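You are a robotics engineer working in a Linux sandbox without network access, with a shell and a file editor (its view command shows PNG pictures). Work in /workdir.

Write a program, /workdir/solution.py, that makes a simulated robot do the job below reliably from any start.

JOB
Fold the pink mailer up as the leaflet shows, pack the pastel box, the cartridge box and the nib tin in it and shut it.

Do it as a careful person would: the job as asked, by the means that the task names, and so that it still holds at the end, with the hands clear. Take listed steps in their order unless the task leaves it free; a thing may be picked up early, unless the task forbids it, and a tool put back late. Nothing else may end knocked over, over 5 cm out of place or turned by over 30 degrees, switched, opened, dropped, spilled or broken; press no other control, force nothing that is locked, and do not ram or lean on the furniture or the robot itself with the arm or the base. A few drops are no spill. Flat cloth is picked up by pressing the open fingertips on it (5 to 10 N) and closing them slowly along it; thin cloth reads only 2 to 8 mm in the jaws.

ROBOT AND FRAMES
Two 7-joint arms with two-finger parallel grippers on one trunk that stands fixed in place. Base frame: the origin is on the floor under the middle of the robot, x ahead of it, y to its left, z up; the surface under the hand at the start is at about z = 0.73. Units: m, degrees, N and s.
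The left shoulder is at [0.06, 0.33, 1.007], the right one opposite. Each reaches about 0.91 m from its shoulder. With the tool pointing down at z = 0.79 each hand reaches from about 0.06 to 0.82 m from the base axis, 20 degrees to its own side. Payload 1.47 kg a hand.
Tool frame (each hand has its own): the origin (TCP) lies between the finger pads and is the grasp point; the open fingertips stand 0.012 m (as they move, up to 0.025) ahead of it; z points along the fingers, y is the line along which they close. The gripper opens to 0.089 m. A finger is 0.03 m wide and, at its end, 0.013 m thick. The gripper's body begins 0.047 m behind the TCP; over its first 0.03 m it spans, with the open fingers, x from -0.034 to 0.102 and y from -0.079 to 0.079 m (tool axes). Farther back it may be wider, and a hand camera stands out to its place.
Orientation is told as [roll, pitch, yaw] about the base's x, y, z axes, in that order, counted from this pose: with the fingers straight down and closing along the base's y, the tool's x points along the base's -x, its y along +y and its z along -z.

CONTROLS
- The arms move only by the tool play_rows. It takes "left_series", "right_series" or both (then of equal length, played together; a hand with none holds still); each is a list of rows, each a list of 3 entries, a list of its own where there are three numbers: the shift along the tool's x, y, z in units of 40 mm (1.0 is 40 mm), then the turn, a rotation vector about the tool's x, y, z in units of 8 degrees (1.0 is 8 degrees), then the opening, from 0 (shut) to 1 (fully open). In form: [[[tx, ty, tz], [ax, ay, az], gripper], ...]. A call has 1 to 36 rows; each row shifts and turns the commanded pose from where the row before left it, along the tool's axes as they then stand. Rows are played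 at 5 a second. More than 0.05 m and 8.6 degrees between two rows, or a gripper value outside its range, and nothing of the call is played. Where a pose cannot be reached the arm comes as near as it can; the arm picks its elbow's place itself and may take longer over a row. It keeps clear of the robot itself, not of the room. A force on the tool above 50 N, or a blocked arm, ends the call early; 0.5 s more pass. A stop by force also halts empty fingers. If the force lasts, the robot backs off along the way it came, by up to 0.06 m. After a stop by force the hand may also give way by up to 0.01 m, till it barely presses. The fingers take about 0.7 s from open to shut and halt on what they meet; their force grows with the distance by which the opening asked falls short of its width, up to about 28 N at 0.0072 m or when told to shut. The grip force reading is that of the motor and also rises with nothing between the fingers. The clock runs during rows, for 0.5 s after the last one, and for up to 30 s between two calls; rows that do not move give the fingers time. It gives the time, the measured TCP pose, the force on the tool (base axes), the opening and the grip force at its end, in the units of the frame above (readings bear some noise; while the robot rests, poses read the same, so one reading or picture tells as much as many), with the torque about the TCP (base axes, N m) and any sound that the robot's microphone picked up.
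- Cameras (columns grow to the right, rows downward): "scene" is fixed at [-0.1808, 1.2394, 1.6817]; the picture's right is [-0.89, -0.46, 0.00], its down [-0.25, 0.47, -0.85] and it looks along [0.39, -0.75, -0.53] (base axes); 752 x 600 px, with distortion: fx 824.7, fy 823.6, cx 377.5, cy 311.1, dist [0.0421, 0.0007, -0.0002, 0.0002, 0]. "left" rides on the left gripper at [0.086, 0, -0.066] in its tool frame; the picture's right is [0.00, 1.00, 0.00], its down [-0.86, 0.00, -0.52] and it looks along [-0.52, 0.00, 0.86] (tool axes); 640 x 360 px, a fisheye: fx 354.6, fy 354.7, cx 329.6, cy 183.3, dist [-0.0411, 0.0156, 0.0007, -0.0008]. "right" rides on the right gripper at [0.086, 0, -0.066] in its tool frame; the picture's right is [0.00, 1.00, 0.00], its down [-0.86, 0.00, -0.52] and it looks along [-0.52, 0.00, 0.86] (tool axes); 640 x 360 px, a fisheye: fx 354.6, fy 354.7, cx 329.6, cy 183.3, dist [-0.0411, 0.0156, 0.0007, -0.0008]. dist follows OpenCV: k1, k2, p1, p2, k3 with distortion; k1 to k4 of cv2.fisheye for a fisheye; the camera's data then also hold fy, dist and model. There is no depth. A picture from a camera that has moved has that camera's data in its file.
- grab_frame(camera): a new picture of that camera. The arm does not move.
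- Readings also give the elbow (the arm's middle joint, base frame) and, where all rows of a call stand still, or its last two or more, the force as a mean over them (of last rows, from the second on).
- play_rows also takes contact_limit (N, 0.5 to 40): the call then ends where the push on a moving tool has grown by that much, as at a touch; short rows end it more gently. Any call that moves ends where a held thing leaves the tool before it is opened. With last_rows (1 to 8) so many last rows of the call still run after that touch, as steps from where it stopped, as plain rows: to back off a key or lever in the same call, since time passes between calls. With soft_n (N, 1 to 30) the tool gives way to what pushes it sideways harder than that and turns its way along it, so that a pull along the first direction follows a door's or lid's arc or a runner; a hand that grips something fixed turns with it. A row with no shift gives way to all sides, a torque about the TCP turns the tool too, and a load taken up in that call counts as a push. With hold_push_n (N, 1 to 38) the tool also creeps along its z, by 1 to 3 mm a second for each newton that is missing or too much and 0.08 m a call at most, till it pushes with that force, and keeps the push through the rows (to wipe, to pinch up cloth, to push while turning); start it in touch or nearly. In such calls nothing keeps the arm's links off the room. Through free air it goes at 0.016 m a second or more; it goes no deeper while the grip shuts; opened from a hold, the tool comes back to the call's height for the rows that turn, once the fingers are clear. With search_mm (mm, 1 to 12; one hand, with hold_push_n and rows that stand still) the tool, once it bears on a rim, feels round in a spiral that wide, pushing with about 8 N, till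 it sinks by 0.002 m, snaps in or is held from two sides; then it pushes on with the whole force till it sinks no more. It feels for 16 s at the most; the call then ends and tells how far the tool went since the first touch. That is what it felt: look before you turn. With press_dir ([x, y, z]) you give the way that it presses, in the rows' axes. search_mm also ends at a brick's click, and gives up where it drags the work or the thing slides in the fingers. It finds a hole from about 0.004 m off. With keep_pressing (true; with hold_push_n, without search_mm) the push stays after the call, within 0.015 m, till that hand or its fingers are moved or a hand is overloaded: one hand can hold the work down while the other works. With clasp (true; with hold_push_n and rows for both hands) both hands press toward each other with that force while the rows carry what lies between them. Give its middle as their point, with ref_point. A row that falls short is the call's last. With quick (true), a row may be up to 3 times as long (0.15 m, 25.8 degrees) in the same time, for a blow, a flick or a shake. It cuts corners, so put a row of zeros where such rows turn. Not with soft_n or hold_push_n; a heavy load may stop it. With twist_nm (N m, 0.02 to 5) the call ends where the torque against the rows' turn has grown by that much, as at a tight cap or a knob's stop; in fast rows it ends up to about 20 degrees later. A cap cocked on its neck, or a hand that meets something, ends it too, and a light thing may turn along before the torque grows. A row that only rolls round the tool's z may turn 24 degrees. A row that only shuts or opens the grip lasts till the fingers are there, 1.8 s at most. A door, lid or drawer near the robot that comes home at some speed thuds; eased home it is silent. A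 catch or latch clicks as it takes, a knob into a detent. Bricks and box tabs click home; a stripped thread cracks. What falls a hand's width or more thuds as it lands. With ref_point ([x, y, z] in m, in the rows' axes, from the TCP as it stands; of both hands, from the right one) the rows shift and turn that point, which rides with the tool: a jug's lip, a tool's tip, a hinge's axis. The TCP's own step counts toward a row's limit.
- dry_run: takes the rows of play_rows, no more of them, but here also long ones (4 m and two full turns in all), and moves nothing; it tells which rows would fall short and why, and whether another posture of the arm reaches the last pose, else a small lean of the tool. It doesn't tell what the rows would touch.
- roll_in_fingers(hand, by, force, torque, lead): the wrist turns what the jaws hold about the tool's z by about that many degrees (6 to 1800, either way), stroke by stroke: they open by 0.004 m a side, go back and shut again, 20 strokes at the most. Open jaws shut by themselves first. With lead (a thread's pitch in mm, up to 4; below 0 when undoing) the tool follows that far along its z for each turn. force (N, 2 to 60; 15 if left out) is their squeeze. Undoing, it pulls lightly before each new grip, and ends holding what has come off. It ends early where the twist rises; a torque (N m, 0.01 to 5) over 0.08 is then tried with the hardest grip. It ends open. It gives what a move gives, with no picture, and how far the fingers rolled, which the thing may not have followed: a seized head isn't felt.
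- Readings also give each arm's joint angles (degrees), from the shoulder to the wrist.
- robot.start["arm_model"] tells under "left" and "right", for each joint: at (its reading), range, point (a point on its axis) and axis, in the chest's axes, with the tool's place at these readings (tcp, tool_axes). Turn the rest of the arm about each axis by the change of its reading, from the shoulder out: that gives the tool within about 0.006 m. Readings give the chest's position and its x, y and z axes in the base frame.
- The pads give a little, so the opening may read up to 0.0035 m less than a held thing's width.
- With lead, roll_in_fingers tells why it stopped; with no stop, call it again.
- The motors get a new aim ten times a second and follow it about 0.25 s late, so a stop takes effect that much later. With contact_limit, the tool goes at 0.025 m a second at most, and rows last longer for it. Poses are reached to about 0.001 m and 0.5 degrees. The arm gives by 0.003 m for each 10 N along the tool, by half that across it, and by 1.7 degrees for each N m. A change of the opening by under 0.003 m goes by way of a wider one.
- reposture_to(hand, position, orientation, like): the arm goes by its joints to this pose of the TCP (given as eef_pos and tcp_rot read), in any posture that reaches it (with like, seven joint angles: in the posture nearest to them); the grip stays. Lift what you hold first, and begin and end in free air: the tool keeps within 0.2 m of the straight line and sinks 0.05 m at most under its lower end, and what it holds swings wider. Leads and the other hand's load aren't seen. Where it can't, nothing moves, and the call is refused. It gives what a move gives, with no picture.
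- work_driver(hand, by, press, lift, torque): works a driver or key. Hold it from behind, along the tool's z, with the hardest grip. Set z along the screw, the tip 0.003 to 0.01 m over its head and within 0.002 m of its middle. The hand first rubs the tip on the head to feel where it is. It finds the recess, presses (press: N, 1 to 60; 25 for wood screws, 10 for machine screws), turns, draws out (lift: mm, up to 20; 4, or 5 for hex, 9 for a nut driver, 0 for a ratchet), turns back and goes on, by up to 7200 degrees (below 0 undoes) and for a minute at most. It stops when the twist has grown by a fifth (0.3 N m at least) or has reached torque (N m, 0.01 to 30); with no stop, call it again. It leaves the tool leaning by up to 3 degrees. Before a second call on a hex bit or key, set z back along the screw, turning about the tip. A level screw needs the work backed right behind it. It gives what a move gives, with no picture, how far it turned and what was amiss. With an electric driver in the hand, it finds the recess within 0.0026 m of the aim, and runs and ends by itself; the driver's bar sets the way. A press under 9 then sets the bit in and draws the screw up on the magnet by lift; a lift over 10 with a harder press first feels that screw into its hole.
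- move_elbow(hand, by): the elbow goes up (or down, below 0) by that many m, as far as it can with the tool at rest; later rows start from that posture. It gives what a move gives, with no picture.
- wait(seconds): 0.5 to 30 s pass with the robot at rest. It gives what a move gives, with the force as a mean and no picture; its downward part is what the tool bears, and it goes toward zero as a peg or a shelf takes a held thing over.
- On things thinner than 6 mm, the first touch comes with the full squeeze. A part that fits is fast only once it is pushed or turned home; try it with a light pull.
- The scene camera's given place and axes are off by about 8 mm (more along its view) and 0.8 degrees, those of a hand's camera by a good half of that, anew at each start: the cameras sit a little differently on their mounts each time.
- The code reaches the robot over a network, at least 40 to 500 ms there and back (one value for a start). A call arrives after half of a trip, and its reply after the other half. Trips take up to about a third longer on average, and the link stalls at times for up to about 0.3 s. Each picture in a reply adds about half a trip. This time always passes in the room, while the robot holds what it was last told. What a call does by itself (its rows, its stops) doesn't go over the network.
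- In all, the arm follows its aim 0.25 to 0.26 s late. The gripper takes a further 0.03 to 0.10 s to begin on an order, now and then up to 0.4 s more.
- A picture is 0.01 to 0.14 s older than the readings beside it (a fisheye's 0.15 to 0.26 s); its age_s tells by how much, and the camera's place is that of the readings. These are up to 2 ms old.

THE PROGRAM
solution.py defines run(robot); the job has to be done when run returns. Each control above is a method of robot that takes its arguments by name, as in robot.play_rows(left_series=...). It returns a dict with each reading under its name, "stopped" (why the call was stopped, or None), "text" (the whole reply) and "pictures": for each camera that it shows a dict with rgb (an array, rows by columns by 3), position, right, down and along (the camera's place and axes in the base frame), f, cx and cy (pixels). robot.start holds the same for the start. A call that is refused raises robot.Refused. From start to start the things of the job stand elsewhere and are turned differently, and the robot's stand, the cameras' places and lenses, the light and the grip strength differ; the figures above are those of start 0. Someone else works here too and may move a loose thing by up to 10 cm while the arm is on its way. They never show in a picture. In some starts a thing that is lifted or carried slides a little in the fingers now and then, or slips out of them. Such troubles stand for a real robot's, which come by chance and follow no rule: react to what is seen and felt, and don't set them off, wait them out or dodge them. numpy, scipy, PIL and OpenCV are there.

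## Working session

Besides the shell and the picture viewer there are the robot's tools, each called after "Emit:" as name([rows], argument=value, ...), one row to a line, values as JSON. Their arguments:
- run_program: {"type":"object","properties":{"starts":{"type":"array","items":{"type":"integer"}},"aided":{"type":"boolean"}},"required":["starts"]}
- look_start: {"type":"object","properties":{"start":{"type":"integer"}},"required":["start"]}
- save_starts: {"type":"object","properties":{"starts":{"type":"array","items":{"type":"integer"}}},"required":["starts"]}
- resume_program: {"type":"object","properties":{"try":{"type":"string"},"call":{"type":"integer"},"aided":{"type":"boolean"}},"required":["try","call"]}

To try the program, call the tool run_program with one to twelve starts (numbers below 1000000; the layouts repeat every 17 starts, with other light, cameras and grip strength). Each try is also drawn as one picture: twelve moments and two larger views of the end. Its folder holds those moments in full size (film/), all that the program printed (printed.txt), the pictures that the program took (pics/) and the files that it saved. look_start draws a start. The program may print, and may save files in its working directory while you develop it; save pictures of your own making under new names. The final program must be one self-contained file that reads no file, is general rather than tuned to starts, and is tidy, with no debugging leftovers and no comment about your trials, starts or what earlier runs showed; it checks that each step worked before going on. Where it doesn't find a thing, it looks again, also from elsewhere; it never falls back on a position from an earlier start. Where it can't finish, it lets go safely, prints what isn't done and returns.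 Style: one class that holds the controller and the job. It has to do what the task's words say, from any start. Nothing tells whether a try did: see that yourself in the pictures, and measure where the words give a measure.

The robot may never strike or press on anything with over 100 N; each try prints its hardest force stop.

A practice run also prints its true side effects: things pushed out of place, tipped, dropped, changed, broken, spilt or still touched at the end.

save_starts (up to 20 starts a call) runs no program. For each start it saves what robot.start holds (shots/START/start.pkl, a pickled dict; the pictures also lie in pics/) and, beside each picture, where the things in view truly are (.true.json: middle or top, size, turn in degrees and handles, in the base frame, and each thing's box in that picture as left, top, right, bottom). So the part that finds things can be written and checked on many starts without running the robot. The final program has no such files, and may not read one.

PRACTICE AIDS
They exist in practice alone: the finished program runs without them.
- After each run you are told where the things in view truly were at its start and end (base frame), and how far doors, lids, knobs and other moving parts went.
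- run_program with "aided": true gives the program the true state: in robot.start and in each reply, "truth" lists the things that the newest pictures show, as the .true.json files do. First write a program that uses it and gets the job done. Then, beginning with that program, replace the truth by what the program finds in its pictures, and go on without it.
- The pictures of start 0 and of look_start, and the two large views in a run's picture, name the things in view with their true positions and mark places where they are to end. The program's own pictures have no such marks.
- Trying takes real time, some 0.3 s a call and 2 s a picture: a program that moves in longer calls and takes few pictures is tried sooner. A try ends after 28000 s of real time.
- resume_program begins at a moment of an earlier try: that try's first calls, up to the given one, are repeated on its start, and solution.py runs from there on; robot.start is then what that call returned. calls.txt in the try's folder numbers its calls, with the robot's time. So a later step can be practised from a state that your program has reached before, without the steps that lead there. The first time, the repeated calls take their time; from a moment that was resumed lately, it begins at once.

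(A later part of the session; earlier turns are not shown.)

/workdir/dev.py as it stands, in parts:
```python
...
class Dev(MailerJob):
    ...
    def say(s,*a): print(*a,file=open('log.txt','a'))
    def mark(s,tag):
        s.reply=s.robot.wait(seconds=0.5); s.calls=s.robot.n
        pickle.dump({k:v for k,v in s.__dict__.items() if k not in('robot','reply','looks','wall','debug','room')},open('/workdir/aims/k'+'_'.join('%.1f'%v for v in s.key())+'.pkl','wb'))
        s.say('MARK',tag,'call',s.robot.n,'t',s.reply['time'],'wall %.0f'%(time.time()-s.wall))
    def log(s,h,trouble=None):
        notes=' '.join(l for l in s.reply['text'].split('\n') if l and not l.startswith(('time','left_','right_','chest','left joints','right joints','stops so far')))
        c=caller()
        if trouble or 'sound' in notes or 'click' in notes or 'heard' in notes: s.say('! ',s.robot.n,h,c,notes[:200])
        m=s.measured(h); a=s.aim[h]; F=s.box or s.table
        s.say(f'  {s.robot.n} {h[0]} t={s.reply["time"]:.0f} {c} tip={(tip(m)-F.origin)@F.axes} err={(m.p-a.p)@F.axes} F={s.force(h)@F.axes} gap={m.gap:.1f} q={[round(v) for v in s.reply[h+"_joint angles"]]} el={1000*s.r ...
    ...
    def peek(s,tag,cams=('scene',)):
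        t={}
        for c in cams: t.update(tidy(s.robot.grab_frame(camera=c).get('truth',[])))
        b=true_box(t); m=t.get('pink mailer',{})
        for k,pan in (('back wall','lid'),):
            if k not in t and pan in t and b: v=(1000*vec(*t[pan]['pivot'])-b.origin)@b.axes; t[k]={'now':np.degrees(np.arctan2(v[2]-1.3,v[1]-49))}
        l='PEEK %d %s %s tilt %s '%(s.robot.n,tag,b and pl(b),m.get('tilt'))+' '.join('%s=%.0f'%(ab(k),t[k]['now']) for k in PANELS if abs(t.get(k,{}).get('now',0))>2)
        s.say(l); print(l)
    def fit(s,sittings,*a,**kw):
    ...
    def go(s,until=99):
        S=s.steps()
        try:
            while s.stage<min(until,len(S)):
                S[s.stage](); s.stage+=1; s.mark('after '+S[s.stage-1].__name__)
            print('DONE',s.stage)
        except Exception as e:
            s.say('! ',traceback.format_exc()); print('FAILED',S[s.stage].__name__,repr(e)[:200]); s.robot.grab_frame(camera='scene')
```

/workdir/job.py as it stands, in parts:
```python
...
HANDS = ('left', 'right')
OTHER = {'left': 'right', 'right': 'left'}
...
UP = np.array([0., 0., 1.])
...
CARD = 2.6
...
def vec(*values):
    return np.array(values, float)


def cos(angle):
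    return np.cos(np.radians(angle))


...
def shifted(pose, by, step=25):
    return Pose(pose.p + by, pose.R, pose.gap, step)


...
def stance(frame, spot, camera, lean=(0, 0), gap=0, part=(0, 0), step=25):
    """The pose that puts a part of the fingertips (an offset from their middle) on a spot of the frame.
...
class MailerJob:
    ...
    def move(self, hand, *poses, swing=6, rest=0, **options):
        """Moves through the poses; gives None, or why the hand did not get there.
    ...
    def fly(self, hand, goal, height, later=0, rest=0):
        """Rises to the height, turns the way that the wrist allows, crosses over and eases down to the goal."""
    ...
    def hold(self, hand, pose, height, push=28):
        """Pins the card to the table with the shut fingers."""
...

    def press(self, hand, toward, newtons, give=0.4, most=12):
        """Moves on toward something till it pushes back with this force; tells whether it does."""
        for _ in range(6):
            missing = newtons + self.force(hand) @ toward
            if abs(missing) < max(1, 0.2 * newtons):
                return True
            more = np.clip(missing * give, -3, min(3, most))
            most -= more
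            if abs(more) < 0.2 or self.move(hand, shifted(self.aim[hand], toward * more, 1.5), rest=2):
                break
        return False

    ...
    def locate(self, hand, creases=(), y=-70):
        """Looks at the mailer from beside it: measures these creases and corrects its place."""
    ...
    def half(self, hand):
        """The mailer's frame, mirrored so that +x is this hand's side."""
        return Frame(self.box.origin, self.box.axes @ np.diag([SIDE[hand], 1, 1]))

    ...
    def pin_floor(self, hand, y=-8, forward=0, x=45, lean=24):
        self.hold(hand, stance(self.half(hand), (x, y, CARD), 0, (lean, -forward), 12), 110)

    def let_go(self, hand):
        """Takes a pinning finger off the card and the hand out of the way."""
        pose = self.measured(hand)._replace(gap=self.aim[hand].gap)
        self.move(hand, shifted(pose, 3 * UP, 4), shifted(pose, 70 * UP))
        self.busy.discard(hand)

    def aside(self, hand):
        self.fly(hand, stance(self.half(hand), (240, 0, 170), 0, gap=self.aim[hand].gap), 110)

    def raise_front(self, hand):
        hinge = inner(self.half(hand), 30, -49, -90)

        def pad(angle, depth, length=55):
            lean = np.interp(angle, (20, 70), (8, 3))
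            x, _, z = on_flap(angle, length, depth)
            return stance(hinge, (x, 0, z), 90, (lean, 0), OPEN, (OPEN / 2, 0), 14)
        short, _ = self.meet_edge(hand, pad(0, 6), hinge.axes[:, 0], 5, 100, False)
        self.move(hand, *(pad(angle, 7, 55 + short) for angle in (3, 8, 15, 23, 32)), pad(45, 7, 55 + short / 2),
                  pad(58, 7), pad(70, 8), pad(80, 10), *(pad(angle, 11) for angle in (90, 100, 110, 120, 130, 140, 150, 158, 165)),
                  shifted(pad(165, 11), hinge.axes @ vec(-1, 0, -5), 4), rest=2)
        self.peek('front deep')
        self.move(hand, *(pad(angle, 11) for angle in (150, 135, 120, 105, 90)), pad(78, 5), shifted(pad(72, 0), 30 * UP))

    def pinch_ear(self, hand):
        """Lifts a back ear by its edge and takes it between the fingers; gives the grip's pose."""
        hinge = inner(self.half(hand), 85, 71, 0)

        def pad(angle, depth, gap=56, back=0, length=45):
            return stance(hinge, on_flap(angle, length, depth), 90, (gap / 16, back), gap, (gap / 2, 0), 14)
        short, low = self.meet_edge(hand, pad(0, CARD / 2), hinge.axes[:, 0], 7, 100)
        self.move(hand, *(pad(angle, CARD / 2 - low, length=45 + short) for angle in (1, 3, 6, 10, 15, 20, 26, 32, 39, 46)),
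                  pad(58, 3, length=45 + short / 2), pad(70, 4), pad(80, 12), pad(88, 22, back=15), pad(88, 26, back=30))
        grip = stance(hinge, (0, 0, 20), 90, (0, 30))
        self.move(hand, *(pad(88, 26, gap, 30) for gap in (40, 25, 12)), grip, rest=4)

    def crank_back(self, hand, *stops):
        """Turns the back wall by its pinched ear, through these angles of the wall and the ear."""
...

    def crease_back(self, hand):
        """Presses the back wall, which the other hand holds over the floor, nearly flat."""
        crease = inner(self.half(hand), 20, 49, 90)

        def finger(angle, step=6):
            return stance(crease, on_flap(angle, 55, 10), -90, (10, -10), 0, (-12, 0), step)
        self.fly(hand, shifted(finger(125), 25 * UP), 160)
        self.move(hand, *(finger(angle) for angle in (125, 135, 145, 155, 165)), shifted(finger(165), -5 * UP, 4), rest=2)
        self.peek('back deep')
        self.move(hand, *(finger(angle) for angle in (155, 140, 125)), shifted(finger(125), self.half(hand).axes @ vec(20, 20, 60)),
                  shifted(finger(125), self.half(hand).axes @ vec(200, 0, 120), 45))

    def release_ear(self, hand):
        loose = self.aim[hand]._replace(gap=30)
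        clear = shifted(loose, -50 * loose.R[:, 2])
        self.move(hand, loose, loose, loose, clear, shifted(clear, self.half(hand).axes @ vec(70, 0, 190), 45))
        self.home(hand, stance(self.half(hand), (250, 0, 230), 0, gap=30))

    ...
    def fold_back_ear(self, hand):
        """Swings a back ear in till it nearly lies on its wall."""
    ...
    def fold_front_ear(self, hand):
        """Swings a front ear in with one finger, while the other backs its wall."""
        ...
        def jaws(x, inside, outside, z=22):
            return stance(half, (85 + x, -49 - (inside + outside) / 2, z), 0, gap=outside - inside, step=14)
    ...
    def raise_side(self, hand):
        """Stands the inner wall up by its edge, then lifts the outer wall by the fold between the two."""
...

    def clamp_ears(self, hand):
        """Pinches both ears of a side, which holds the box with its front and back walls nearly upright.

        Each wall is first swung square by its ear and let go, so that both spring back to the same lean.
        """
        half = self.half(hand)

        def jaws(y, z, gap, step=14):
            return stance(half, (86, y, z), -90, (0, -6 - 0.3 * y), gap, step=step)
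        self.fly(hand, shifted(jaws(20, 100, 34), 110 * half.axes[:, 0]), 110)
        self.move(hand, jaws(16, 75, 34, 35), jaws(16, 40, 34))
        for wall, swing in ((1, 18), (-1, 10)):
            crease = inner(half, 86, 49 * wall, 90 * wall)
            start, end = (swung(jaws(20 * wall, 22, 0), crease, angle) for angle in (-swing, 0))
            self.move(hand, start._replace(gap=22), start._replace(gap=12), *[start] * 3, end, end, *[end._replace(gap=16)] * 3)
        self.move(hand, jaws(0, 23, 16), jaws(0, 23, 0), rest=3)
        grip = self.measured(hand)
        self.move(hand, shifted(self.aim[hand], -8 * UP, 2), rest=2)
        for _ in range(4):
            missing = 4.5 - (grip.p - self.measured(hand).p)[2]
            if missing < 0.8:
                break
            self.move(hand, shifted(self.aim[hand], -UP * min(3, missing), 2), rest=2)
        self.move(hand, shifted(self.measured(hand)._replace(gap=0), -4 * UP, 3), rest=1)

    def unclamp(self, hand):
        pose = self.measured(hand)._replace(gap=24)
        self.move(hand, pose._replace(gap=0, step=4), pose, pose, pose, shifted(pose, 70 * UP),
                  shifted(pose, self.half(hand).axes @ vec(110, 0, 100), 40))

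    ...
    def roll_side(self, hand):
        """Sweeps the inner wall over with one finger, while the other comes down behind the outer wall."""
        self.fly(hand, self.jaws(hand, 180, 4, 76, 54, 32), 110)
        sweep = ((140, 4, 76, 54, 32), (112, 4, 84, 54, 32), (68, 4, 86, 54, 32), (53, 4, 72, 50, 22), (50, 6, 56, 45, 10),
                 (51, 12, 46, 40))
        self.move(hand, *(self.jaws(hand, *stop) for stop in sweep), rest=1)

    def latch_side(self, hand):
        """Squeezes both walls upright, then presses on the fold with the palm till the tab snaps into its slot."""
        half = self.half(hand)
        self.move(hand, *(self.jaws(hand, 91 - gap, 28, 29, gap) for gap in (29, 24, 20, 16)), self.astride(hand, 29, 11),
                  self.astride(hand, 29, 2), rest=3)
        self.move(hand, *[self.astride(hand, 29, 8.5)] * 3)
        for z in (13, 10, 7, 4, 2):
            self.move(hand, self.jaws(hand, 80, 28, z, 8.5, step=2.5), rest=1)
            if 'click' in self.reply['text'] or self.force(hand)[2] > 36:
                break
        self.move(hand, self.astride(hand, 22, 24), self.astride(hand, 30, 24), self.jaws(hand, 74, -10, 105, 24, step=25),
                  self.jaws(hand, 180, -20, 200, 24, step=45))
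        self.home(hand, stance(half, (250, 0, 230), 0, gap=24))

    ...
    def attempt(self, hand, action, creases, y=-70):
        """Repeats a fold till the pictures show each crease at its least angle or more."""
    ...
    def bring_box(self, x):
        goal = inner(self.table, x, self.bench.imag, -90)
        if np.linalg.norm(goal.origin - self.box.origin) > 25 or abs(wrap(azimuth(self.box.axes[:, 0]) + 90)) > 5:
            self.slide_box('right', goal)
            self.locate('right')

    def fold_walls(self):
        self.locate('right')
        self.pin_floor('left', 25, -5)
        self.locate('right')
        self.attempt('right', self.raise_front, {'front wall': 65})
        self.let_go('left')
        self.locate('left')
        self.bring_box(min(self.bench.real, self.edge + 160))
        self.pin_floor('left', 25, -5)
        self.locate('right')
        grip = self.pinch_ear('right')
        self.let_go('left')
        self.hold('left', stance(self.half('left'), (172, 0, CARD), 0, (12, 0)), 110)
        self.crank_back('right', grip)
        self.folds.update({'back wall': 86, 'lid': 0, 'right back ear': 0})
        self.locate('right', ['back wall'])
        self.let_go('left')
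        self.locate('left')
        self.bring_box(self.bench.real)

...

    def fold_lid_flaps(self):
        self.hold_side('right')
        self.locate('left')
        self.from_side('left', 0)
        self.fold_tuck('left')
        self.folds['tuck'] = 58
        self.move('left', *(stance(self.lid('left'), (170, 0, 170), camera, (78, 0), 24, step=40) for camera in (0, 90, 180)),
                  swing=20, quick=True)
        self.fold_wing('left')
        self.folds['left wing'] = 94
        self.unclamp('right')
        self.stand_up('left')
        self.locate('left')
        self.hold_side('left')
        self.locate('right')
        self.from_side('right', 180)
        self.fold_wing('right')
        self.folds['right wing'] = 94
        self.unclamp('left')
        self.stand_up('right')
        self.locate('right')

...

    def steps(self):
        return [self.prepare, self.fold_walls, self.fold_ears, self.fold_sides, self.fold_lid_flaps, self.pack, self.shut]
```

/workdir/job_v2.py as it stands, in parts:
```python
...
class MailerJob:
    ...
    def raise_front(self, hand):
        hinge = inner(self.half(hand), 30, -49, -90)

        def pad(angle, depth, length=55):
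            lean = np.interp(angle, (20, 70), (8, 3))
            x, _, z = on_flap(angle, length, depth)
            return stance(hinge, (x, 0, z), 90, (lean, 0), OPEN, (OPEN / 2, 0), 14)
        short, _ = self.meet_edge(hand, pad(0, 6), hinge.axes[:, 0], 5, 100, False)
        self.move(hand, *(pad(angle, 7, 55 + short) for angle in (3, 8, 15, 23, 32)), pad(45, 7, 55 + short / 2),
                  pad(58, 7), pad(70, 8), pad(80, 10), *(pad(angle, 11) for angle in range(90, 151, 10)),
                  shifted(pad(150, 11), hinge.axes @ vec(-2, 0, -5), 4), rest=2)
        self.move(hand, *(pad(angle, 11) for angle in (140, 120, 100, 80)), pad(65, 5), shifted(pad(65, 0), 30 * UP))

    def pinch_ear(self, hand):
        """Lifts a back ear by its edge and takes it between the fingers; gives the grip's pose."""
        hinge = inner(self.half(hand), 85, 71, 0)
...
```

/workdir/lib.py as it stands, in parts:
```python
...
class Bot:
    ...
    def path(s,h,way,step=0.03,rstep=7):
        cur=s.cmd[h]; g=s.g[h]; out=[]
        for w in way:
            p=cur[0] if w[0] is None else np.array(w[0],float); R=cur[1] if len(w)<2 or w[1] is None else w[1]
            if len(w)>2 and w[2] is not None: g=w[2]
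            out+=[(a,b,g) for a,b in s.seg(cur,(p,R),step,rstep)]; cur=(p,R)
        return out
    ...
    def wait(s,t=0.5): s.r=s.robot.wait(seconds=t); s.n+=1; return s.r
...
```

```bash
cd /workdir; python3 - <<'E'
s=open('job.py').read()
def cut(a,b,new):
    global s
    i=s.index(a); j=s.index(b,i); s=s[:i]+new+s[j:]
cut("                  pad(58, 7), pad(70, 8), pad(80, 10), *(pad(angle, 11) for angle in (90, 100","    def pinch_ear",
'''                  pad(58, 7), pad(70, 8), pad(80, 10), *(pad(angle, 11) for angle in range(90, 151, 10)),
                  shifted(pad(150, 11), hinge.axes @ vec(-2, 0, -5), 4))
        self.dwell(20)
        self.move(hand, *(pad(angle, 11) for angle in (135, 120, 105, 90)), pad(78, 5), shifted(pad(72, 0), 30 * UP))

''')
cut("    def crease_back","    def release_ear","")
cut("    def clamp_ears","    def unclamp",'''    def square_back(self, hand):
        """Pushes the standing lid forward by its top, till the back wall's ears stand on the floor."""
        def finger(y, z=180):
            return stance(self.half(hand), (0, y, z), 0, gap=0, part=(0, -12), step=12)
        behind = 62 + 200 * max(0, cos(self.folds['back wall']))
        self.fly(hand, finger(behind, 215), 215)
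        self.move(hand, finger(behind), finger(22))
        self.dwell(8)
        self.peek('squaring')
        self.move(hand, finger(80), finger(80, 215))

''')
cut("    def aside","    def raise_front","")
s=s.replace('''    def press(self, hand, toward''','''    def dwell(self, seconds):
        """A crease takes its set only if it is held for a while."""
        self.reply = self.robot.wait(seconds=seconds)

    def press(self, hand, toward''')
cut("    def fold_walls","    def fold_lid_flaps",'''    def fold_front(self):
        self.locate('right')
        self.pin_floor('left', 25, -5)
        self.locate('right')
        self.folds.update({'left front ear': -18, 'right front ear': -18})
        self.attempt('right', self.raise_front, {'front wall': 78})
        self.let_go('left')
        self.locate('left')
        self.bring_box(min(self.bench.real, self.edge + 160))

    def fold_back(self):
        self.pin_floor('left', 25, -5)
        self.locate('right')
        self.pinch_ear('right')
        self.let_go('left')
        self.hold('left', stance(self.half('left'), (172, 0, CARD), 0, (12, 0)), 110)
        self.crank_back('right', (0, 90), (45, 90), (70, 50), (85, 0), (100, -22), (125, -32), (157, -37))
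        self.dwell(28)
        self.crank_back('right', (157, -37), (125, -30), (100, -12), (94, -5))
        self.release_ear('right')
        self.folds.update({'back wall': 88, 'lid': 0, 'right back ear': -6, 'left back ear': -18})
        self.locate('right', ['back wall'])
        self.let_go('left')
        self.locate('left')
        self.bring_box(self.bench.real)

    def fold_ears(self, hand):
        self.pin_floor(OTHER[hand], x=45 if hand == 'right' else 32)
        self.locate(hand)
        self.fold_back_ear(hand)
        self.folds[hand + ' back ear'] = 82
        self.locate(hand)
        self.fold_front_ear(hand)
        self.folds[hand + ' front ear'] = 90
        self.locate(hand, y=40)
        if hand == 'right':
            self.let_go('left')
            self.locate('left')

    def fold_side(self, hand):
        if hand == 'right':
            self.pin_floor('left', x=28, lean=20)
            self.locate('right')
        self.square_back(hand)
        self.locate(hand, ['back wall'], 40)
        self.raise_side(hand)
        self.folds.update({hand + ' outer wall': 46, hand + ' wall top': 20, hand + ' inner wall': 70})
        self.peek('raised', HANDS)
        self.locate(hand)
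        self.roll_side(hand)
        self.peek('rolled', HANDS)
        self.latch_side(hand)
        self.folds.update({hand + ' outer wall': 90, hand + ' wall top': 83, hand + ' inner wall': 97})
        self.locate(hand)
        self.let_go(OTHER[hand])
        self.locate(OTHER[hand])

''')
cut("    def steps(self)","self.pack, self.shut]",'''    def steps(self):
        return [(self.prepare,), (self.fold_front,), (self.fold_back,), (self.fold_ears, 'right'), (self.fold_ears, 'left'),
                (self.fold_side, 'left'), (self.fold_side, 'right'), (self.fold_lid_flaps,), (''')
s=s.replace("(self.pack, self.shut]","(self.pack,), (self.shut,)]")
s=s.replace('''        for z in (13, 10, 7, 4, 2):
            self.move(hand, self.jaws(hand, 80, 28, z, 8.5, step=2.5), rest=1)
            if 'click' in self.reply['text'] or''','''        clicks = self.clicks
        for z in (13, 10, 7, 4, 2):
            self.move(hand, self.jaws(hand, 80, 28, z, 8.5, step=2.5), rest=1)
            if self.clicks > clicks or''')
open('job.py','w').write(s)
d=open('dev.py').read()
d=d.replace("S[s.stage](); s.stage+=1; s.mark('after '+S[s.stage-1].__name__)","f,*a=S[s.stage]; f(*a); s.stage+=1; s.mark('after %s %s'%(f.__name__,a))").replace("S[s.stage].__name__","S[s.stage][0].__name__")
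d=d.replace("        s.say(l); print(l)","        s.say(l)")
open('dev.py','w').write(d)
E
cat > solution.py <<'E'
import sys; sys.path.insert(0,'/workdir')
from dev import *
def run(robot):
    Dev(robot).go(7)
E
cat > lg.sh <<'E'
#!/bin/bash
# lg.sh RUNDIR [all]
f=$(ls -d /workdir/runs/$1*)
for d in $f; do echo "== $d"; if [ -z "$2" ]; then grep -v "^  " $d/log.txt | grep -v "let_go.*left the tool" | cut -c1-250; else cut -c1-230 $d/log.txt | sed -e 's/ el=[0-9]*//' | awk "/$2/,/${3:-ZZZ}/"; fi; done
E
chmod +x lg.sh; tail -5 job.py
```

```text
        self.calibrate(self.site, 220)

    def steps(self):
        return [(self.prepare,), (self.fold_front,), (self.fold_back,), (self.fold_ears, 'right'), (self.fold_ears, 'left'),
                (self.fold_side, 'left'), (self.fold_side, 'right'), (self.fold_lid_flaps,), (self.pack,), (self.shut,)]
```

Emit:
resume_program(try="112_start0", call=64, aided=true)

```text
start 0: the program ran to its end; ended at 651 s after 193 calls; force stops 0; side effects: none; picture: runs/115_start0/film.png
truly, at the start (base frame, m): pink mailer middle [0.336, -0.126, 0.731], turned -103.0 degrees; pastel box middle [0.499, 0.161, 0.739], turned -111.0 degrees; pink mailer inside top [0.34, -0.126, 0.733], turned -103.0 degrees; cartridge box middle [0.599, 0.105, 0.738], turned -114.0 degrees; nib tin middle [0.302, 0.188, 0.738], turned -58.0 degrees; pink mailer tuck flap middle [0.553, -0.175, 0.731], turned to -0.0 degrees (shut 90.0, open 0.0); pink mailer lid middle [0.484, -0.159, 0.731], turned to -0.0 degrees (shut 90.0, open 0.0); pink mailer right lid wing middle [0.463, -0.254, 0.731], turned to 0.0 degrees (shut 90.0, open 0.0); pink mailer left lid wing middle [0.506, -0.065, 0.731], turned to 0.0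 degrees (shut 90.0, open 0.0); pink mailer back wall middle [0.411, -0.143, 0.731], turned to -0.0 degrees (shut 90.0, open 0.0); mailer leaflet middle [0.752, -0.064, 0.863], turned -92.0 degrees; pink mailer right back ear middle [0.386, -0.246, 0.731], turned to 0.0 degrees (shut 90.0, open 0.0); pink mailer left back ear middle [0.433, -0.039, 0.731], turned to 0.0 degrees (shut 90.0, open 0.0); teal art marker cap middle [0.42, 0.289, 0.74], turned 82.0 degrees; yellow art marker cap middle [0.328, 0.286, 0.74], turned 102.0 degrees; pink mailer right outer wall middle [0.31, -0.239, 0.731], turned to -0.0 degrees (shut 90.0, open 0.0)
truly, at the end (base frame, m): pink mailer middle [0.487, -0.025, 0.731], turned -90.0 degrees; pastel box middle [0.518, 0.267, 0.739], turned 90.0 degrees; pink mailer inside top [0.491, -0.025, 0.733], turned -90.0 degrees; cartridge box middle [0.631, 0.23, 0.738], turned 90.0 degrees; nib tin middle [0.53, 0.363, 0.738], turned -90.0 degrees; pink mailer left inner wall middle [0.486, 0.078, 0.79], turned to 70.5 degrees (shut 90.0, open 0.0); pink mailer left wall top middle [0.486, 0.102, 0.775], turned to 37.0 degrees (shut 90.0, open 0.0); pink mailer left lid wing middle [0.557, 0.072, 0.832], turned to 0.2 degrees (shut 90.0, open 0.0); pink mailer left front ear middle [0.452, 0.061, 0.762], turned to 87.6 degrees (shut 90.0, open 0.0); pink mailer left outer wall middle [0.486, 0.083, 0.752], turned to 47.0 degrees (shut 90.0, open 0.0); pink mailer tuck flap middle [0.566, -0.025, 0.902], turned to 13.1 degrees (shut 90.0, open 0.0); pink mailer left back ear middle [0.521, 0.066, 0.761], turned to 74.5 degrees (shut 90.0, open 0.0); pink mailer lid middle [0.557, -0.025, 0.832], turned to 1.0 degrees (shut 90.0, open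 0.0); pink mailer right inner wall middle [0.487, -0.126, 0.794], turned to 70.1 degrees (shut 90.0, open 0.0); pink mailer front wall middle [0.431, -0.025, 0.758], turned to 76.8 degrees (shut 90.0, open 0.0); pink mailer right lid wing middle [0.557, -0.121, 0.832], turned to 0.3 degrees (shut 90.0, open 0.0)
truly, parts that move: pink mailer tuck flap turns from 90 (shut) to 0 (open) degrees: -0 at the start, -0 to 27.2 on the way, 13.1 at the end; pink mailer lid turns from 90 (shut) to 0 (open) degrees: -0 at the start, -1.5 to 8.7 on the way, 1 at the end; pink mailer right lid wing turns from 90 (shut) to 0 (open) degrees: 0 at the start, -5.9 to 9.1 on the way, 0.3 at the end; pink mailer left lid wing turns from 90 (shut) to 0 (open) degrees: 0 at the start, 0 to 0.3 on the way, 0.2 at the end; pink mailer back wall turns from 90 (shut) to 0 (open) degrees: -0 at the start, -0 to 91.7 on the way, 77.6 at the end; pink mailer right back ear turns from 90 (shut) to 0 (open) degrees: 0 at the start, -39 to 140.8 on the way, 76.3 at the end; pink mailer left back ear turns from 90 (shut) to 0 (open) degrees: 0 at the start, -38.2 to 140.6 on the way, 74.5 at the end; pink mailer right outer wall turns from 90 (shut) to 0 (open) degrees: -0 at the start, -0 to 90.5 on the way, 90.4 at the end
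restored 1.7 1
DONE 7
```

```bash
cd /workdir; ./lg.sh 115
```

```text
== /workdir/runs/115_start0
SEE 66 r fold_front:1108 [327.1 -43.8 -90.4] err [-0.   0.  -0.1] q=0.99/0.2 
SEE 72 r fold_front:1110 [326.8 -44.2 -90.4] err [ 0.2 -0.4  0.1] q=0.99/0.2 
SEE 82 r fold_front:1112 [329.4 -45.5 -88.8] err [ 0.5 -0.6  0.1] q=0.97/0.2 fw=88/88 rfe=-13/ lfe=-13/-13
SEE 87 l fold_front:1114 [330.3 -45.3 -89. ] err [ 0.2 -0.4  0.1] q=0.98/0.2 fw=91/88 rfe=-14/-13 lfe=-13/-13
SEE 93 r bring_box:1105<fold_front:1115 [392.7 -25.6 -89.7] err [-0.  -0.4  0.1] q=0.98/0.2 fw=89/88 rfe=-14/-13 lfe=-13/-13
MARK after fold_front [] call 94 t 237.3 wall 65
SEE 100 r fold_back:1119 [392.2 -26.2 -89.7] err [ 0.5 -0.8  0.2] q=0.96/0.2 fw=89/88 rfe=-14/ lfe=-14/-13
SEE 122 r fold_back:1128 [391.6 -26.5 -90.6] err [ 0.3 -0.3  0.2] q=0.97/0.2 fw=90/87 bw=88/88 l=0/ rfe=-14/ rbe=-9/ lfe=-14/-13 lbe=-21/-19
SEE 125 l fold_back:1130 [391.3 -26.1 -90.5] err [ 0.1 -0.7  0.2] q=0.97/0.2 fw=91/ bw=88/ l=-0/1 rfe=-14/-13 rbe=-6/ lfe=-14/-13 lbe=-22/
SEE 131 r bring_box:1105<fold_back:1131 [478.7 -24.5 -90.1] err [ 0.2 -0.3 -0. ] q=0.98/0.2 fw=91/88 bw=84/ l=5/1 rfe=-14/-13 rbe=-8/-6 lfe=-14/-13 lbe=-20/
MARK after fold_back [] call 132 t 356.1 wall 181
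SEE 138 r fold_ears:1135 [477.1 -24.3 -89.4] err [ 0.3 -0.7  0.3] q=0.94/0.2 fw=82/84 bw=82/84 l=5/1 rfe=-1/-13 rbe=-7/ lfe=-12/-13 lbe=-21/-19
SEE 143 r fold_ears:1138 [481.9 -21.6 -85.9] err [-0.1 -1.1  0.2] q=0.95/0.3 fw=84/84 bw=73/74 l=4/-2 rfe=-13/-13 rbe=82/73 lfe=-12/-13 lbe=-22/-19
SEE 148 r fold_ears:1141 [483.2 -22.6 -85.6] err [ 0.5 -0.5  0. ] q=0.86/0.3 fw=84/86 bw=74/74 l=1/-2 rfe=94/90 rbe=72/ rwi=/9 lfe=-12/-13 lbe=-22/-19
SEE 151 l fold_ears:1144 [482.5 -22.5 -85.6] err [ 0.2 -1.5  0.3] q=0.92/0.2 fw=76/ bw=72/ l=13/-2 rfe=94/90 rbe=71/73 rwi=/9 lfe=-2/-13 lbe=-21/
MARK after fold_ears ['right'] call 152 t 403.2 wall 222
SEE 158 l fold_ears:1135 [481.6 -22.7 -85.9] err [ 0.4 -0.6 -0.1] q=0.93/0.2 fw=77/84 bw=72/74 l=5/-1 rfe=98/90 rbe=71/73 rwi=/9 lfe=-3/-13 lbe=-21/
SEE 163 l fold_ears:1138 [485.6 -26.1 -88.9] err [ 0.1 -0.5 -0.1] q=0.93/0.2 fw=74/84 bw=72/74 l=9/-1 rfe=102/90 rbe=71/73 rwi=/9 lfe=-3/-13 lbe=84/74
SEE 168 l fold_ears:1141 [486.9 -26.1 -89.7] err [ 0.6 -1.1  0.1] q=0.92/0.3 fw=83/85 bw=75/74 l=-2/-1 rfe=90/90 rbe=67/73 rwi=/9 lfe=93/92 lbe=73/74
MARK after fold_ears ['left'] call 169 t 444.0 wall 257
PEEK 173 squaring [486.  -24.8 -88.7] tilt 0 fw=80 bw=86 l=9 t=27 rfe=90 rbe=73 rwi=-6 lfe=92 lbe=73
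SEE 176 l fold_side:1151 [486.5 -25.1 -88.3] err [0.6 0.5 0.4] q=0.87/0.2 fw=77/80 bw=85/86 l=0/1 rfe=90/90 rbe=66/73 lfe=95/92 lbe=72/73
PEEK 186 raised [485.8 -24.8 -88.3] tilt 0 fw=80 bw=79 rfe=90 rbe=73 lfe=92 liw=39
SEE 188 l fold_side:1155 [484.2 -23.9 -88.4] err [-1.  -1.6 -0.1] q=0.93/0.5 fw=76/80 bw=78/79 l=-1/1 rfe=90/90 rbe=66/73 lfe=98/92 lbe=72/74 low=40/ lwt=12/ liw=68/
PEEK 192 rolled [485.8 -24.6 -88.3] tilt 0 fw=80 bw=77 rfe=90 rbe=73 lfe=91 lbe=88 low=87 lwt=10 liw=121
!  195 left latch_side:1008<fold_side:1158 stopped in row 8 (left hand): the held thing left the tool; the commanded pose is now the measured one
SEE 204 l fold_side:1160 [484.1  -7.1 -88.6] err [-17.   -1.6   0.1] q=0.79/0.3 fw=75/80 bw=79/80 l=-1/1 rfe=87/90 rbe=66/73 lfe=102/88 lbe=77/78 low=70/ lwt=83/ liw=97/
!  OVERRIDE
SEE 207 r fold_side:1162 [485.2 -24.  -88.2] err [ 0.  -0.7  0.7] q=0.80/0.2 fw=82/ bw=78/ l=5/ t=/13 rfe=87/90 rbe=67/73 lfe=91/88 lbe=79/78 low=66/51 lwt=50/37 liw=96/70
MARK after fold_side ['left'] call 208 t 538.6 wall 348
SEE 214 r fold_side:1149 [486.2 -24.4 -88.4] err [ 0.1 -0.8  0.3] q=0.97/0.3 fw=80/80 bw=78/80 l=8/1 rfe=87/90 rbe=67/73 lfe=94/88 lbe=79/78 low=50/50 lwt=37/38 liw=70/76
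PEEK 218 squaring [485.  -26.2 -90.8] tilt 0 fw=75 bw=92 l=3 t=15 rfe=90 lfe=88 lbe=87 low=50 lwt=39 liw=77
SEE 221 r fold_side:1151 [484.8 -26.5 -90.7] err [ 0.2 -0.3  0.3] q=0.98/0.2 fw=72/75 bw=84/88 l=9/2 rfe=90/90 rbe=62/ lfe=94/88 lbe=81/84 low=48/50 lwt=37/38 liw=70/76
PEEK 234 raised [485.8 -25.  -91. ] tilt 0 fw=75 bw=79 rfe=90 rbe=73 row=40 riw=41 lfe=88 lbe=77 low=50 lwt=38 liw=76
SEE 236 r fold_side:1155 [482.9 -25.5 -90.4] err [ 0.6 -3.   0.5] q=0.92/0.4 fw=75/75 bw=75/79 l=10/1 rfe=94/90 rbe=62/73 row=39/ rwt=11/ riw=69/ lfe=91/88 lbe=81/77 low=52/50 lwt=37/38 liw=70/76
!  OVERRIDE
PEEK 240 rolled [486.2 -25.  -91. ] tilt 0 fw=75 bw=77 rfe=90 rbe=89 row=88 rwt=9 riw=120 lfe=88 lbe=76 low=50 liw=76
SEE 249 r fold_side:1160 [487.1 -43.5 -90.1] err [18.3  0.1  0.3] q=0.68/0.4 fw=74/77 bw=73/78 l=1/1 rfe=94/87 rbe=77/76 row=76/ rwt=84/ riw=97/ lfe=90/88 lbe=81/76 low=49/50 lwt=37/38 liw=70/77
SEE 251 r fold_side:1160 [484.5 -46.  -90.1] err [20.7 -2.5  0.3] q=0.81/0.4 fw=77/77 bw=71/78 l=1/1 rfe=97/87 rbe=79/76 row=71/ rwt=91/ riw=94/ lfe=88/88 lbe=81/76 low=47/50 lwt=37/38 liw=70/77
!  OVERRIDE
SEE 256 l fold_side:1162 [484.7 -26.7 -89.7] err [ 2.1 -2.1 -0. ] q=0.92/0.6 fw=76/77 bw=73/ l=19/1 t=/13 rfe=86/ rbe=85/ row=52/ rwt=44/ riw=90/70 lfe=91/88 lbe=81/74 low=46/47 lwt=30/37 liw=71/70
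!  OVERRIDE
MARK after fold_side ['right'] call 257 t 651.1 wall 470
```

```bash
cd /workdir; ls runs/115_start0/pics | grep png | tr '\n' ' '; ./lg.sh 115 "MARK after fold_back" "MARK after fold_side" | grep -v -E "hold:(387|392)" | cut -c1-190 | head -70
```

```text
089_right.png 096_right.png 109_right.png 115_left.png 122_right.png 130_right.png 155_right.png 159_left.png 165_right.png 173_right.png 179_right.png 184_right.png 188_left.png 195_left.png 201_left.png 206_left.png 212_scene.png 215_left.png 225_left.png 226_right.png 228_left.png 231_left.png 232_right.png 245_left.png 248_right.png 256_right.png 260_scene.png 263_right.png 276_left.png 277_right.png 279_right.png 282_left.png 283_right.png 293_right.png 295_right.png 300_left.png == /workdir/runs/115_start0
MARK after fold_back [] call 132 t 356.1 wall 181
  134 l t=362 hold:388<pin_floor:871 tip=[-45.8  -4.3   7.7] err=[ 0.1  4.5 10.1] F=[-1.7  0.5 18.8] gap=12.2 q=[-26, 41, 52, 130, -32, 17, 136] oF=[ 0.5 -0.1 -0.5]
  137 r t=368 fly:377<fold_ears:1135 tip=[141.9 -71.7 197.5] err=[ 2.  -1.7  0.3] F=[-0.1 -0.1  0.1] gap=88.8 q=[4, -16, 20, 137, 6, 58, 145] oF=[-2.4 -1.  25.7]
SEE 138 r fold_ears:1135 [477.1 -24.3 -89.4] err [ 0.3 -0.7  0.3] q=0.94/0.2 fw=82/84 bw=82/84 l=5/1 rfe=-1/-13 rbe=-7/ lfe=-12/-13 lbe=-21/-19
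  139 r t=372 fly:377<fold_back_ear:934 tip=[166.3  74.2  23.8] err=[ 2.3 -1.8 -0.2] F=[-0.1 -0.2 -0.6] gap=0.0 q=[-12, 26, 21, 122, 27, 34, 74] oF=[-2.7 -0.6 25. ]
  140 r t=376 fold_back_ear:936<fold_ears:1136 tip=[68.5 33.2 14.4] err=[-0.4 -0.9 -0.6] F=[ 0.5 -1.1 -0.1] gap=0.0 q=[-9, 25, 36, 136, 44, 5, 68] oF=[-5.4  0.  25.9]
  141 r t=379 fold_back_ear:937<fold_ears:1136 tip=[154.9   0.1  28.9] err=[ 0.9  0.1 -1.1] F=[ 0.2 -0.8  0.1] gap=0.0 q=[-31, 15, 48, 145, 54, 12, 51] oF=[-5.1 -0.2 24.6]
  142 r t=382 fly:377<fold_ears:1138 tip=[140.8 -69.6 198.2] err=[0.8 0.4 0.9] F=[-0.  -0.4  0.4] gap=88.9 q=[-5, -16, 28, 136, 9, 58, 142] oF=[-4.9 -0.1 25.5]
SEE 143 r fold_ears:1138 [481.9 -21.6 -85.9] err [-0.1 -1.1  0.2] q=0.95/0.3 fw=84/84 bw=73/74 l=4/-2 rfe=-13/-13 rbe=82/73 lfe=-12/-13 lbe=-22/-19
  144 r t=385 fly:377<fold_front_ear:945 tip=[ 118.6 -121.    49.6] err=[ 0.5  0.1 -0.3] F=[ 0.7 -0.1  0.3] gap=49.9 q=[1, -3, 29, 151, 3, 31, 114] oF=[-5.  -0.  25.4]
  145 r t=390 fold_front_ear:946<fold_ears:1139 tip=[ 59.9 -45.7  21.3] err=[-1.2 -1.1 -0.6] F=[ 1.9 -2.  -0. ] gap=11.6 q=[8, 18, 24, 132, -14, 33, 129] oF=[-4.   1.3 25.2]
  146 r t=392 fold_front_ear:948<fold_ears:1139 tip=[133.7 -40.5  20.7] err=[-1.3 -0.6 -1.2] F=[ 0.4 -0.1 -0.9] gap=37.5 q=[0, 14, 22, 138, -11, 30, 118] oF=[-3.6  1.  25.9]
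  147 r t=395 fly:377<fold_ears:1141 tip=[140.9  38.3 195.7] err=[ 0.9 -1.7 -1.5] F=[-0.2  0.2  0.1] gap=88.7 q=[-3, 8, 24, 113, -4, 60, 89] oF=[-3.2  0.8 24.9]
SEE 148 r fold_ears:1141 [483.2 -22.6 -85.6] err [ 0.5 -0.5  0. ] q=0.86/0.3 fw=84/86 bw=74/74 l=1/-2 rfe=94/90 rbe=72/ rwi=/9 lfe=-12/-13 lbe=-22/-19
  149 l t=398 let_go:876<fold_ears:1143 tip=[-47.5  -2.2  77.1] err=[-2.2  1.5 -0.2] F=[ 0.4 -0.7 -0.2] gap=11.4 q=[-38, 35, 67, 130, -24, 26, 133] oF=[ 0.6 -0.9 -0.3]
  150 l t=401 fly:377<fold_ears:1144 tip=[-139.1  -67.9  194.8] err=[ 0.9  2.1 -2.4] F=[-0.2 -0.5  0.3] gap=88.6 q=[-32, -20, 60, 132, 20, 60, 146] oF=[-0.1 -0.  -0.2]
SEE 151 l fold_ears:1144 [482.5 -22.5 -85.6] err [ 0.2 -1.5  0.3] q=0.92/0.2 fw=76/ bw=72/ l=13/-2 rfe=94/90 rbe=71/73 rwi=/9 lfe=-2/-13 lbe=-21/
MARK after fold_ears ['right'] call 152 t 403.2 wall 222
  154 r t=409 hold:388<pin_floor:871 tip=[31.6 -4.8  8. ] err=[-1.   4.2 10.4] F=[ 1. -1. 20.] gap=12.4 q=[-5, 26, 33, 130, 25, 20, 86] oF=[ 0.8 -0.5 -0.2]
  157 l t=414 fly:377<fold_ears:1135 tip=[-139.5  -68.8  195.4] err=[ 0.5  1.2 -1.8] F=[-0.2 -0.2  0.2] gap=88.6 q=[-32, -20, 60, 132, 20, 60, 146] oF=[-0.4 -2.3 26.2]
SEE 158 l fold_ears:1135 [481.6 -22.7 -85.9] err [ 0.4 -0.6 -0.1] q=0.93/0.2 fw=77/84 bw=72/74 l=5/-1 rfe=98/90 rbe=71/73 rwi=/9 lfe=-3/-13 lbe=-21/
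  159 l t=418 fly:377<fold_back_ear:934 tip=[-163.6   74.5   22.4] err=[ 0.4 -1.5 -1.6] F=[-0.2  0.2  0.4] gap=0.1 q=[-43, 41, 56, 125, -21, 26, 117] oF=[ 0.9 -1.8 25.3]
  160 l t=422 fold_back_ear:936<fold_ears:1136 tip=[-70.7  34.1  13.5] err=[-1.6 -0.  -1.5] F=[-0.3 -0.9  0.1] gap=0.1 q=[-13, 30, 36, 136, -23, -1, 134] oF=[ 4.4 -1.4 26. ]
  161 l t=425 fold_back_ear:937<fold_ears:1136 tip=[-154.8   -1.5   29.4] err=[-0.7 -1.6 -0.6] F=[ 0.5 -0.4  0.7] gap=0.1 q=[-44, 25, 56, 150, -26, -2, 126] oF=[ 4.1 -1.2 24.8]
  162 l t=428 fly:377<fold_ears:1138 tip=[-141.8  -68.5  196.9] err=[-1.8  1.5 -0.3] F=[-0.1 -0.4  0.2] gap=88.8 q=[-89, 19, 125, 132, -18, 60, 176] oF=[ 4.6 -1.3 26.3]
SEE 163 l fold_ears:1138 [485.6 -26.1 -88.9] err [ 0.1 -0.5 -0.1] q=0.93/0.2 fw=74/84 bw=72/74 l=9/-1 rfe=102/90 rbe=71/73 rwi=/9 lfe=-3/-13 lbe=84/74
  164 l t=432 fly:377<fold_front_ear:945 tip=[-120.3 -120.2   49.5] err=[-2.2  0.8 -0.5] F=[0.9 0.3 0. ] gap=50.1 q=[-69, -6, 108, 146, 11, 33, 121] oF=[ 3.5 -1.1 25.3]
  165 l t=437 fold_front_ear:946<fold_ears:1139 tip=[-60.4 -46.1  19.9] err=[ 0.6 -1.6 -2.1] F=[-1.5 -3.2 -0.2] gap=11.0 q=[-95, -30, 132, 124, 36, 40, 104] oF=[ 3.9  1.5 25.4]
  166 l t=439 fold_front_ear:948<fold_ears:1139 tip=[-135.6  -40.7   21.2] err=[-0.6 -0.8 -0.8] F=[ 0.1 -0.6  0. ] gap=37.9 q=[-97, -24, 128, 133, 33, 36, 97] oF=[ 3.   0.4 25.8]
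  167 l t=442 fly:377<fold_ears:1141 tip=[-139.    40.6  197.7] err=[1.1 0.6 0.4] F=[-0.1  0.2  0.5] gap=89.0 q=[-98, -19, 118, 109, 18, 63, 83] oF=[ 2.4 -0.1 25.2]
SEE 168 l fold_ears:1141 [486.9 -26.1 -89.7] err [ 0.6 -1.1  0.1] q=0.92/0.3 fw=83/85 bw=75/74 l=-2/-1 rfe=90/90 rbe=67/73 rwi=/9 lfe=93/92 lbe=73/74
MARK after fold_ears ['left'] call 169 t 444.0 wall 257
  170 l t=446 fly:377<square_back:973 tip=[ -1.7 126.8 213.7] err=[-1.7  0.1 -1.3] F=[ 0.7 -0.2  0.2] gap=0.0 q=[-122, -50, 130, 57, 36, 87, 108] oF=[ 1.8  0.  25.3]
  171 l t=450 square_back:974<fold_side:1150 tip=[ -3.2  37.4 181.5] err=[-3.1  3.1  1.5] F=[-0.6  9.4 -0.2] gap=0.0 q=[-98, -36, 122, 91, 31, 70, 109] oF=[ 3.5 -7.  27. ]
PEEK 173 squaring [486.  -24.8 -88.7] tilt 0 fw=80 bw=86 l=9 t=27 rfe=90 rbe=73 rwi=-6 lfe=92 lbe=73
  174 l t=461 square_back:977<fold_side:1150 tip=[ -1.6  92.8 214.9] err=[-1.5  0.7 -0.1] F=[ 0.5 -0.3  0.2] gap=0.0 q=[-113, -44, 126, 70, 34, 82, 107] oF=[ 1.  -0.  25.6]
  175 l t=464 fly:377<fold_side:1151 tip=[-140.3   37.3  195.2] err=[-0.2 -2.7 -2. ] F=[-0.  -0.3 -0.1] gap=88.7 q=[-98, -19, 117, 110, 19, 63, 81] oF=[ 1.2 -0.2 25.3]
SEE 176 l fold_side:1151 [486.5 -25.1 -88.3] err [0.6 0.5 0.4] q=0.87/0.2 fw=77/80 bw=85/86 l=0/1 rfe=90/90 rbe=66/73 lfe=95/92 lbe=72/73
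  177 l t=468 fly:377<meet_edge:858 tip=[-227.7   -5.3   18.7] err=[ 0.8 -0.2 -0. ] F=[-0.5 -0.3 -0.7] gap=0.0 q=[-107, -25, 126, 134, 36, 36, 83] oF=[ 1.6 -0.4 26.2]
  178 l t=471 meet_edge:859<raise_side:958 tip=[-228.1   -4.6   -0.1] err=[0.4 0.8 2.2] F=[ 1.1 -2.   7.3] gap=0.0 q=[-110, -27, 130, 134, 39, 34, 81] oF=[ 1.1 -0.3 25.1]
  179 l t=473 meet_edge:860<raise_side:958 tip=[-221.8   -3.6   -0.1] err=[-4.1  1.7  2.2] F=[-6.8 -0.4  9.5] gap=0.0 q=[-110, -28, 130, 133, 39, 34, 82] oF=[ 1.2  0.1 24.8]
  180 l t=475 meet_edge:867<raise_side:958 tip=[-221.7   -3.7   -0. ] err=[-5.3  1.6  1.3] F=[-8.   0.5  7.2] gap=0.0 q=[-110, -28, 130, 133, 39, 34, 82] oF=[ 1.1  0.1 25. ]
  181 l t=476 meet_edge:867<raise_side:958 tip=[-221.7   -3.8   -0. ] err=[-5.8  1.5  0.5] F=[-8.1  2.5  2.5] gap=0.0 q=[-109, -28, 130, 133, 39, 34, 82] oF=[ 1.  -0.6 25.1]
  182 l t=482 raise_side:959<fold_side:1152 tip=[-166.6   -5.7    0.3] err=[-4.4 -0.8 -1.5] F=[-8.3 -2.   2.6] gap=0.0 q=[-106, -30, 132, 129, 39, 36, 89] oF=[ 1.1 -0.1 24.6]
  183 l t=486 raise_side:964<fold_side:1152 tip=[-110.2   -6.    43.6] err=[-0.  -1.1 -1.3] F=[ 0.1 -0.5 -0.2] gap=0.0 q=[-98, -29, 127, 123, 34, 43, 99] oF=[ 1.7 -0.5 26.1]
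  184 l t=489 raise_side:966<fold_side:1152 tip=[-228.3  -17.2  112.1] err=[ 1.7 -2.3  2.1] F=[-0.7  0.5 -0.2] gap=0.0 q=[-81, 4, 99, 136, -6, 45, 114] oF=[ 2.  -0.2 25.7]
PEEK 186 raised [485.8 -24.8 -88.3] tilt 0 fw=80 bw=79 rfe=90 rbe=73 lfe=92 liw=39
  187 l t=493 fly:377<fold_side:1155 tip=[-138.7  -70.1  199.2] err=[ 1.3 -0.1  2. ] F=[-0.  -0.2  0.3] gap=88.6 q=[-91, 15, 126, 130, -14, 59, 170] oF=[ 1.7 -0.3 25. ]
SEE 188 l fold_side:1155 [484.2 -23.9 -88.4] err [-1.  -1.6 -0.1] q=0.93/0.5 fw=76/80 bw=78/79 l=-1/1 rfe=90/90 rbe=66/73 lfe=98/92 lbe=72/74 low=40/ lwt=12/ liw=68/
  189 l t=498 fly:377<roll_side:995 tip=[-201.5    5.2   62.1] err=[0.8 1.1 0.2] F=[-0.5  0.5 -0.9] gap=54.0 q=[-42, 28, 50, 164, -7, -42, 16] oF=[ 1.8 -0.4 24.9]
  190 l t=503 roll_side:998<fold_side:1156 tip=[-71.5  11.6  45.1] err=[-0.5 -0.5 -0.9] F=[ 0.8 -0.7  1.2] gap=39.9 q=[31, 36, 28, 128, 78, -50, -34] oF=[ 2.1  0.4 25.7]
PEEK 192 rolled [485.8 -24.6 -88.3] tilt 0 fw=80 bw=77 rfe=90 rbe=73 lfe=91 lbe=88 low=87 lwt=10 liw=121
  193 l t=507 latch_side:1003<fold_side:1158 tip=[-83.9  26.2  27.4] err=[ 1.5 -2.1 -1.3] F=[ 2.6 -4.3  0.9] gap=9.6 q=[29, 38, 27, 129, 72, -49, -31] oF=[ 1.   0.1 24.8]
  194 l t=510 latch_side:1005<fold_side:1158 tip=[-84.2  27.7  28.2] err=[ 1.3 -0.3 -0.7] F=[ 2.6 -0.8 -0.3] gap=9.5 q=[30, 38, 26, 128, 73, -48, -32] oF=[ 1.3  0.2 24.9]
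!  195 left latch_side:1008<fold_side:1158 stopped in row 8 (left hand): the held thing left the tool; the commanded pose is now the measured one
  195 l t=512 latch_side:1008<fold_side:1158 tip=[-84.5  28.4  22.8] err=[0. 0. 0.] F=[-0.2 -1.4  1.9] gap=10.0 q=[29, 38, 26, 128, 72, -48, -31] oF=[0.6 1.  2.2]
  196 r t=514 latch_side:1008<fold_side:1158 tip=[31.4 -1.7  8.3] err=[-0.5  8.3 14.4] F=[ 1.8  2.6 25.4] gap=12.7 q=[-5, 26, 32, 130, 26, 19, 85] oF=[0.4 0.3 2.4]
  197 l t=516 latch_side:1008<fold_side:1158 tip=[-84.5  28.9  22.8] err=[-0.2  0.9  9.9] F=[-6.4 -3.5 18.2] gap=9.6 q=[30, 38, 26, 128, 72, -48, -31] oF=[ 1.7  3.2 26. ]
  198 l t=517 latch_side:1008<fold_side:1158 tip=[-84.4  29.2  22.3] err=[-0.2  1.2 12.4] F=[-7.4 -4.2 25.6] gap=9.6 q=[30, 39, 26, 128, 71, -48, -30] oF=[ 0.2  3.2 24.4]
  199 l t=519 latch_side:1008<fold_side:1158 tip=[-84.4  29.3  22.2] err=[-0.2  1.3 15.3] F=[-7.5 -4.8 31.6] gap=9.6 q=[30, 39, 26, 128, 71, -48, -30] oF=[ 0.7  2.4 23.9]
  200 l t=520 latch_side:1008<fold_side:1158 tip=[-84.2  29.4  21.8] err=[-0.   1.4 17.9] F=[-8.  -5.8 36.7] gap=10.0 q=[30, 39, 26, 128, 71, -48, -30] oF=[ 0.9  3.6 23.1]
  201 l t=523 latch_side:1011<fold_side:1158 tip=[-191.6  -26.6  200.6] err=[ 0.4 -6.9  0.4] F=[-0.1  0.6  0.8] gap=23.6 q=[21, -8, 28, 142, 117, -32, -77] oF=[ 0.3  2.  26.5]
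  202 l t=528 latch_side:1013<fold_side:1158 tip=[-250.3   -0.3  230. ] err=[-0.3 -0.3  0. ] F=[-0.2  0.8  0.4] gap=23.6 q=[11, -8, 3, 123, 0, 65, 106] oF=[ 1.7  2.1 26.8]
  203 l t=531 fly:377<fold_side:1160 tip=[-141.5  -67.8  198.6] err=[-1.5  2.1  1.3] F=[ 0.2 -0.2 -0.1] gap=89.0 q=[16, -9, 15, 131, 3, 58, 156] oF=[ 0.9  1.9 25.9]
SEE 204 l fold_side:1160 [484.1  -7.1 -88.6] err [-17.   -1.6   0.1] q=0.79/0.3 fw=75/80 bw=79/80 l=-1/1 rfe=87/90 rbe=66/73 lfe=102/88 lbe=77/78 low=70/ lwt=83/ liw=97/
!  OVERRIDE
  205 r t=534 let_go:876<fold_side:1161 tip=[31.8 -3.9 77. ] err=[ 0.5  0.2 -1.3] F=[-0.  -0.8  0.1] gap=11.8 q=[-7, 15, 34, 130, 28, 30, 87] oF=[ 0.5 -0.7  0. ]
  206 r t=536 fly:377<fold_side:1162 tip=[142.2 -71.4 196.7] err=[ 2.3 -1.4 -0.5] F=[ 0.5 -0.5  0.2] gap=88.7 q=[5, -14, 18, 135, 5, 58, 144] oF=[-0.  -0.2  0.1]
SEE 207 r fold_side:1162 [485.2 -24.  -88.2] err [ 0.  -0.7  0.7] q=0.80/0.2 fw=82/ bw=78/ l=5/ t=/13 rfe=87/90 rbe=67/73 lfe=91/88 lbe=79/78 low=66/51 lwt=50/37 liw=96/70
```

```bash
cd /workdir; python3 - <<'E'
import cv2,glob,numpy as np
a=cv2.resize(cv2.imread('runs/113_start0/pics/152_scene.png')[270:400,330:480],None,fx=6,fy=6,interpolation=cv2.INTER_CUBIC)
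b=cv2.resize(cv2.imread('runs/115_start0/pics/212_scene.png')[170:300+30,300:500],None,fx=4.875,fy=4.875,interpolation=cv2.INTER_CUBIC)
cv2.imwrite('v/b.png',np.hstack([a,b[:780]]))
E
cat cam.py | head -40
```

```text
import numpy as np, cv2, json
def load(path):
    d=json.load(open(path+'.json')); d['rgb']=cv2.imread(path+'.png')[...,::-1].copy(); return d
def project(c,P):
    P=np.asarray(P,float); A=np.array([c['right'],c['down'],c['along']],float)
    q=(P-np.array(c['position']))@A.T
    k=c['dist']
    if c['model']=='fisheye':
        r=np.hypot(q[...,0],q[...,1])+1e-12; t=np.arctan2(r,q[...,2]); t2=t*t
        s=t*(1+t2*(k[0]+t2*(k[1]+t2*(k[2]+t2*k[3]))))/r
        x,y=q[...,0]*s,q[...,1]*s
    else:
        z=np.maximum(q[...,2],1e-3); a,b=q[...,0]/z,q[...,1]/z; r2=a*a+b*b; s=1+r2*(k[0]+r2*(k[1]+r2*k[4]))
        x=a*s+2*k[2]*a*b+k[3]*(r2+2*a*a); y=b*s+k[2]*(r2+2*b*b)+2*k[3]*a*b
    return np.stack([c['f']*x+c['cx'],c['fy']*y+c['cy']],-1)
def rect(c,o,ex,ey,xr,yr,res):
    xs=np.arange(xr[0],xr[1],res); ys=np.arange(yr[1],yr[0],-res)
    X,Y=np.meshgrid(xs,ys); P=np.array(o)+X[...,None]*np.array(ex)+Y[...,None]*np.array(ey)
    uv=project(c,P).astype(np.float32)
    return cv2.remap(c['rgb'],uv[...,0],uv[...,1],cv2.INTER_CUBIC)
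```

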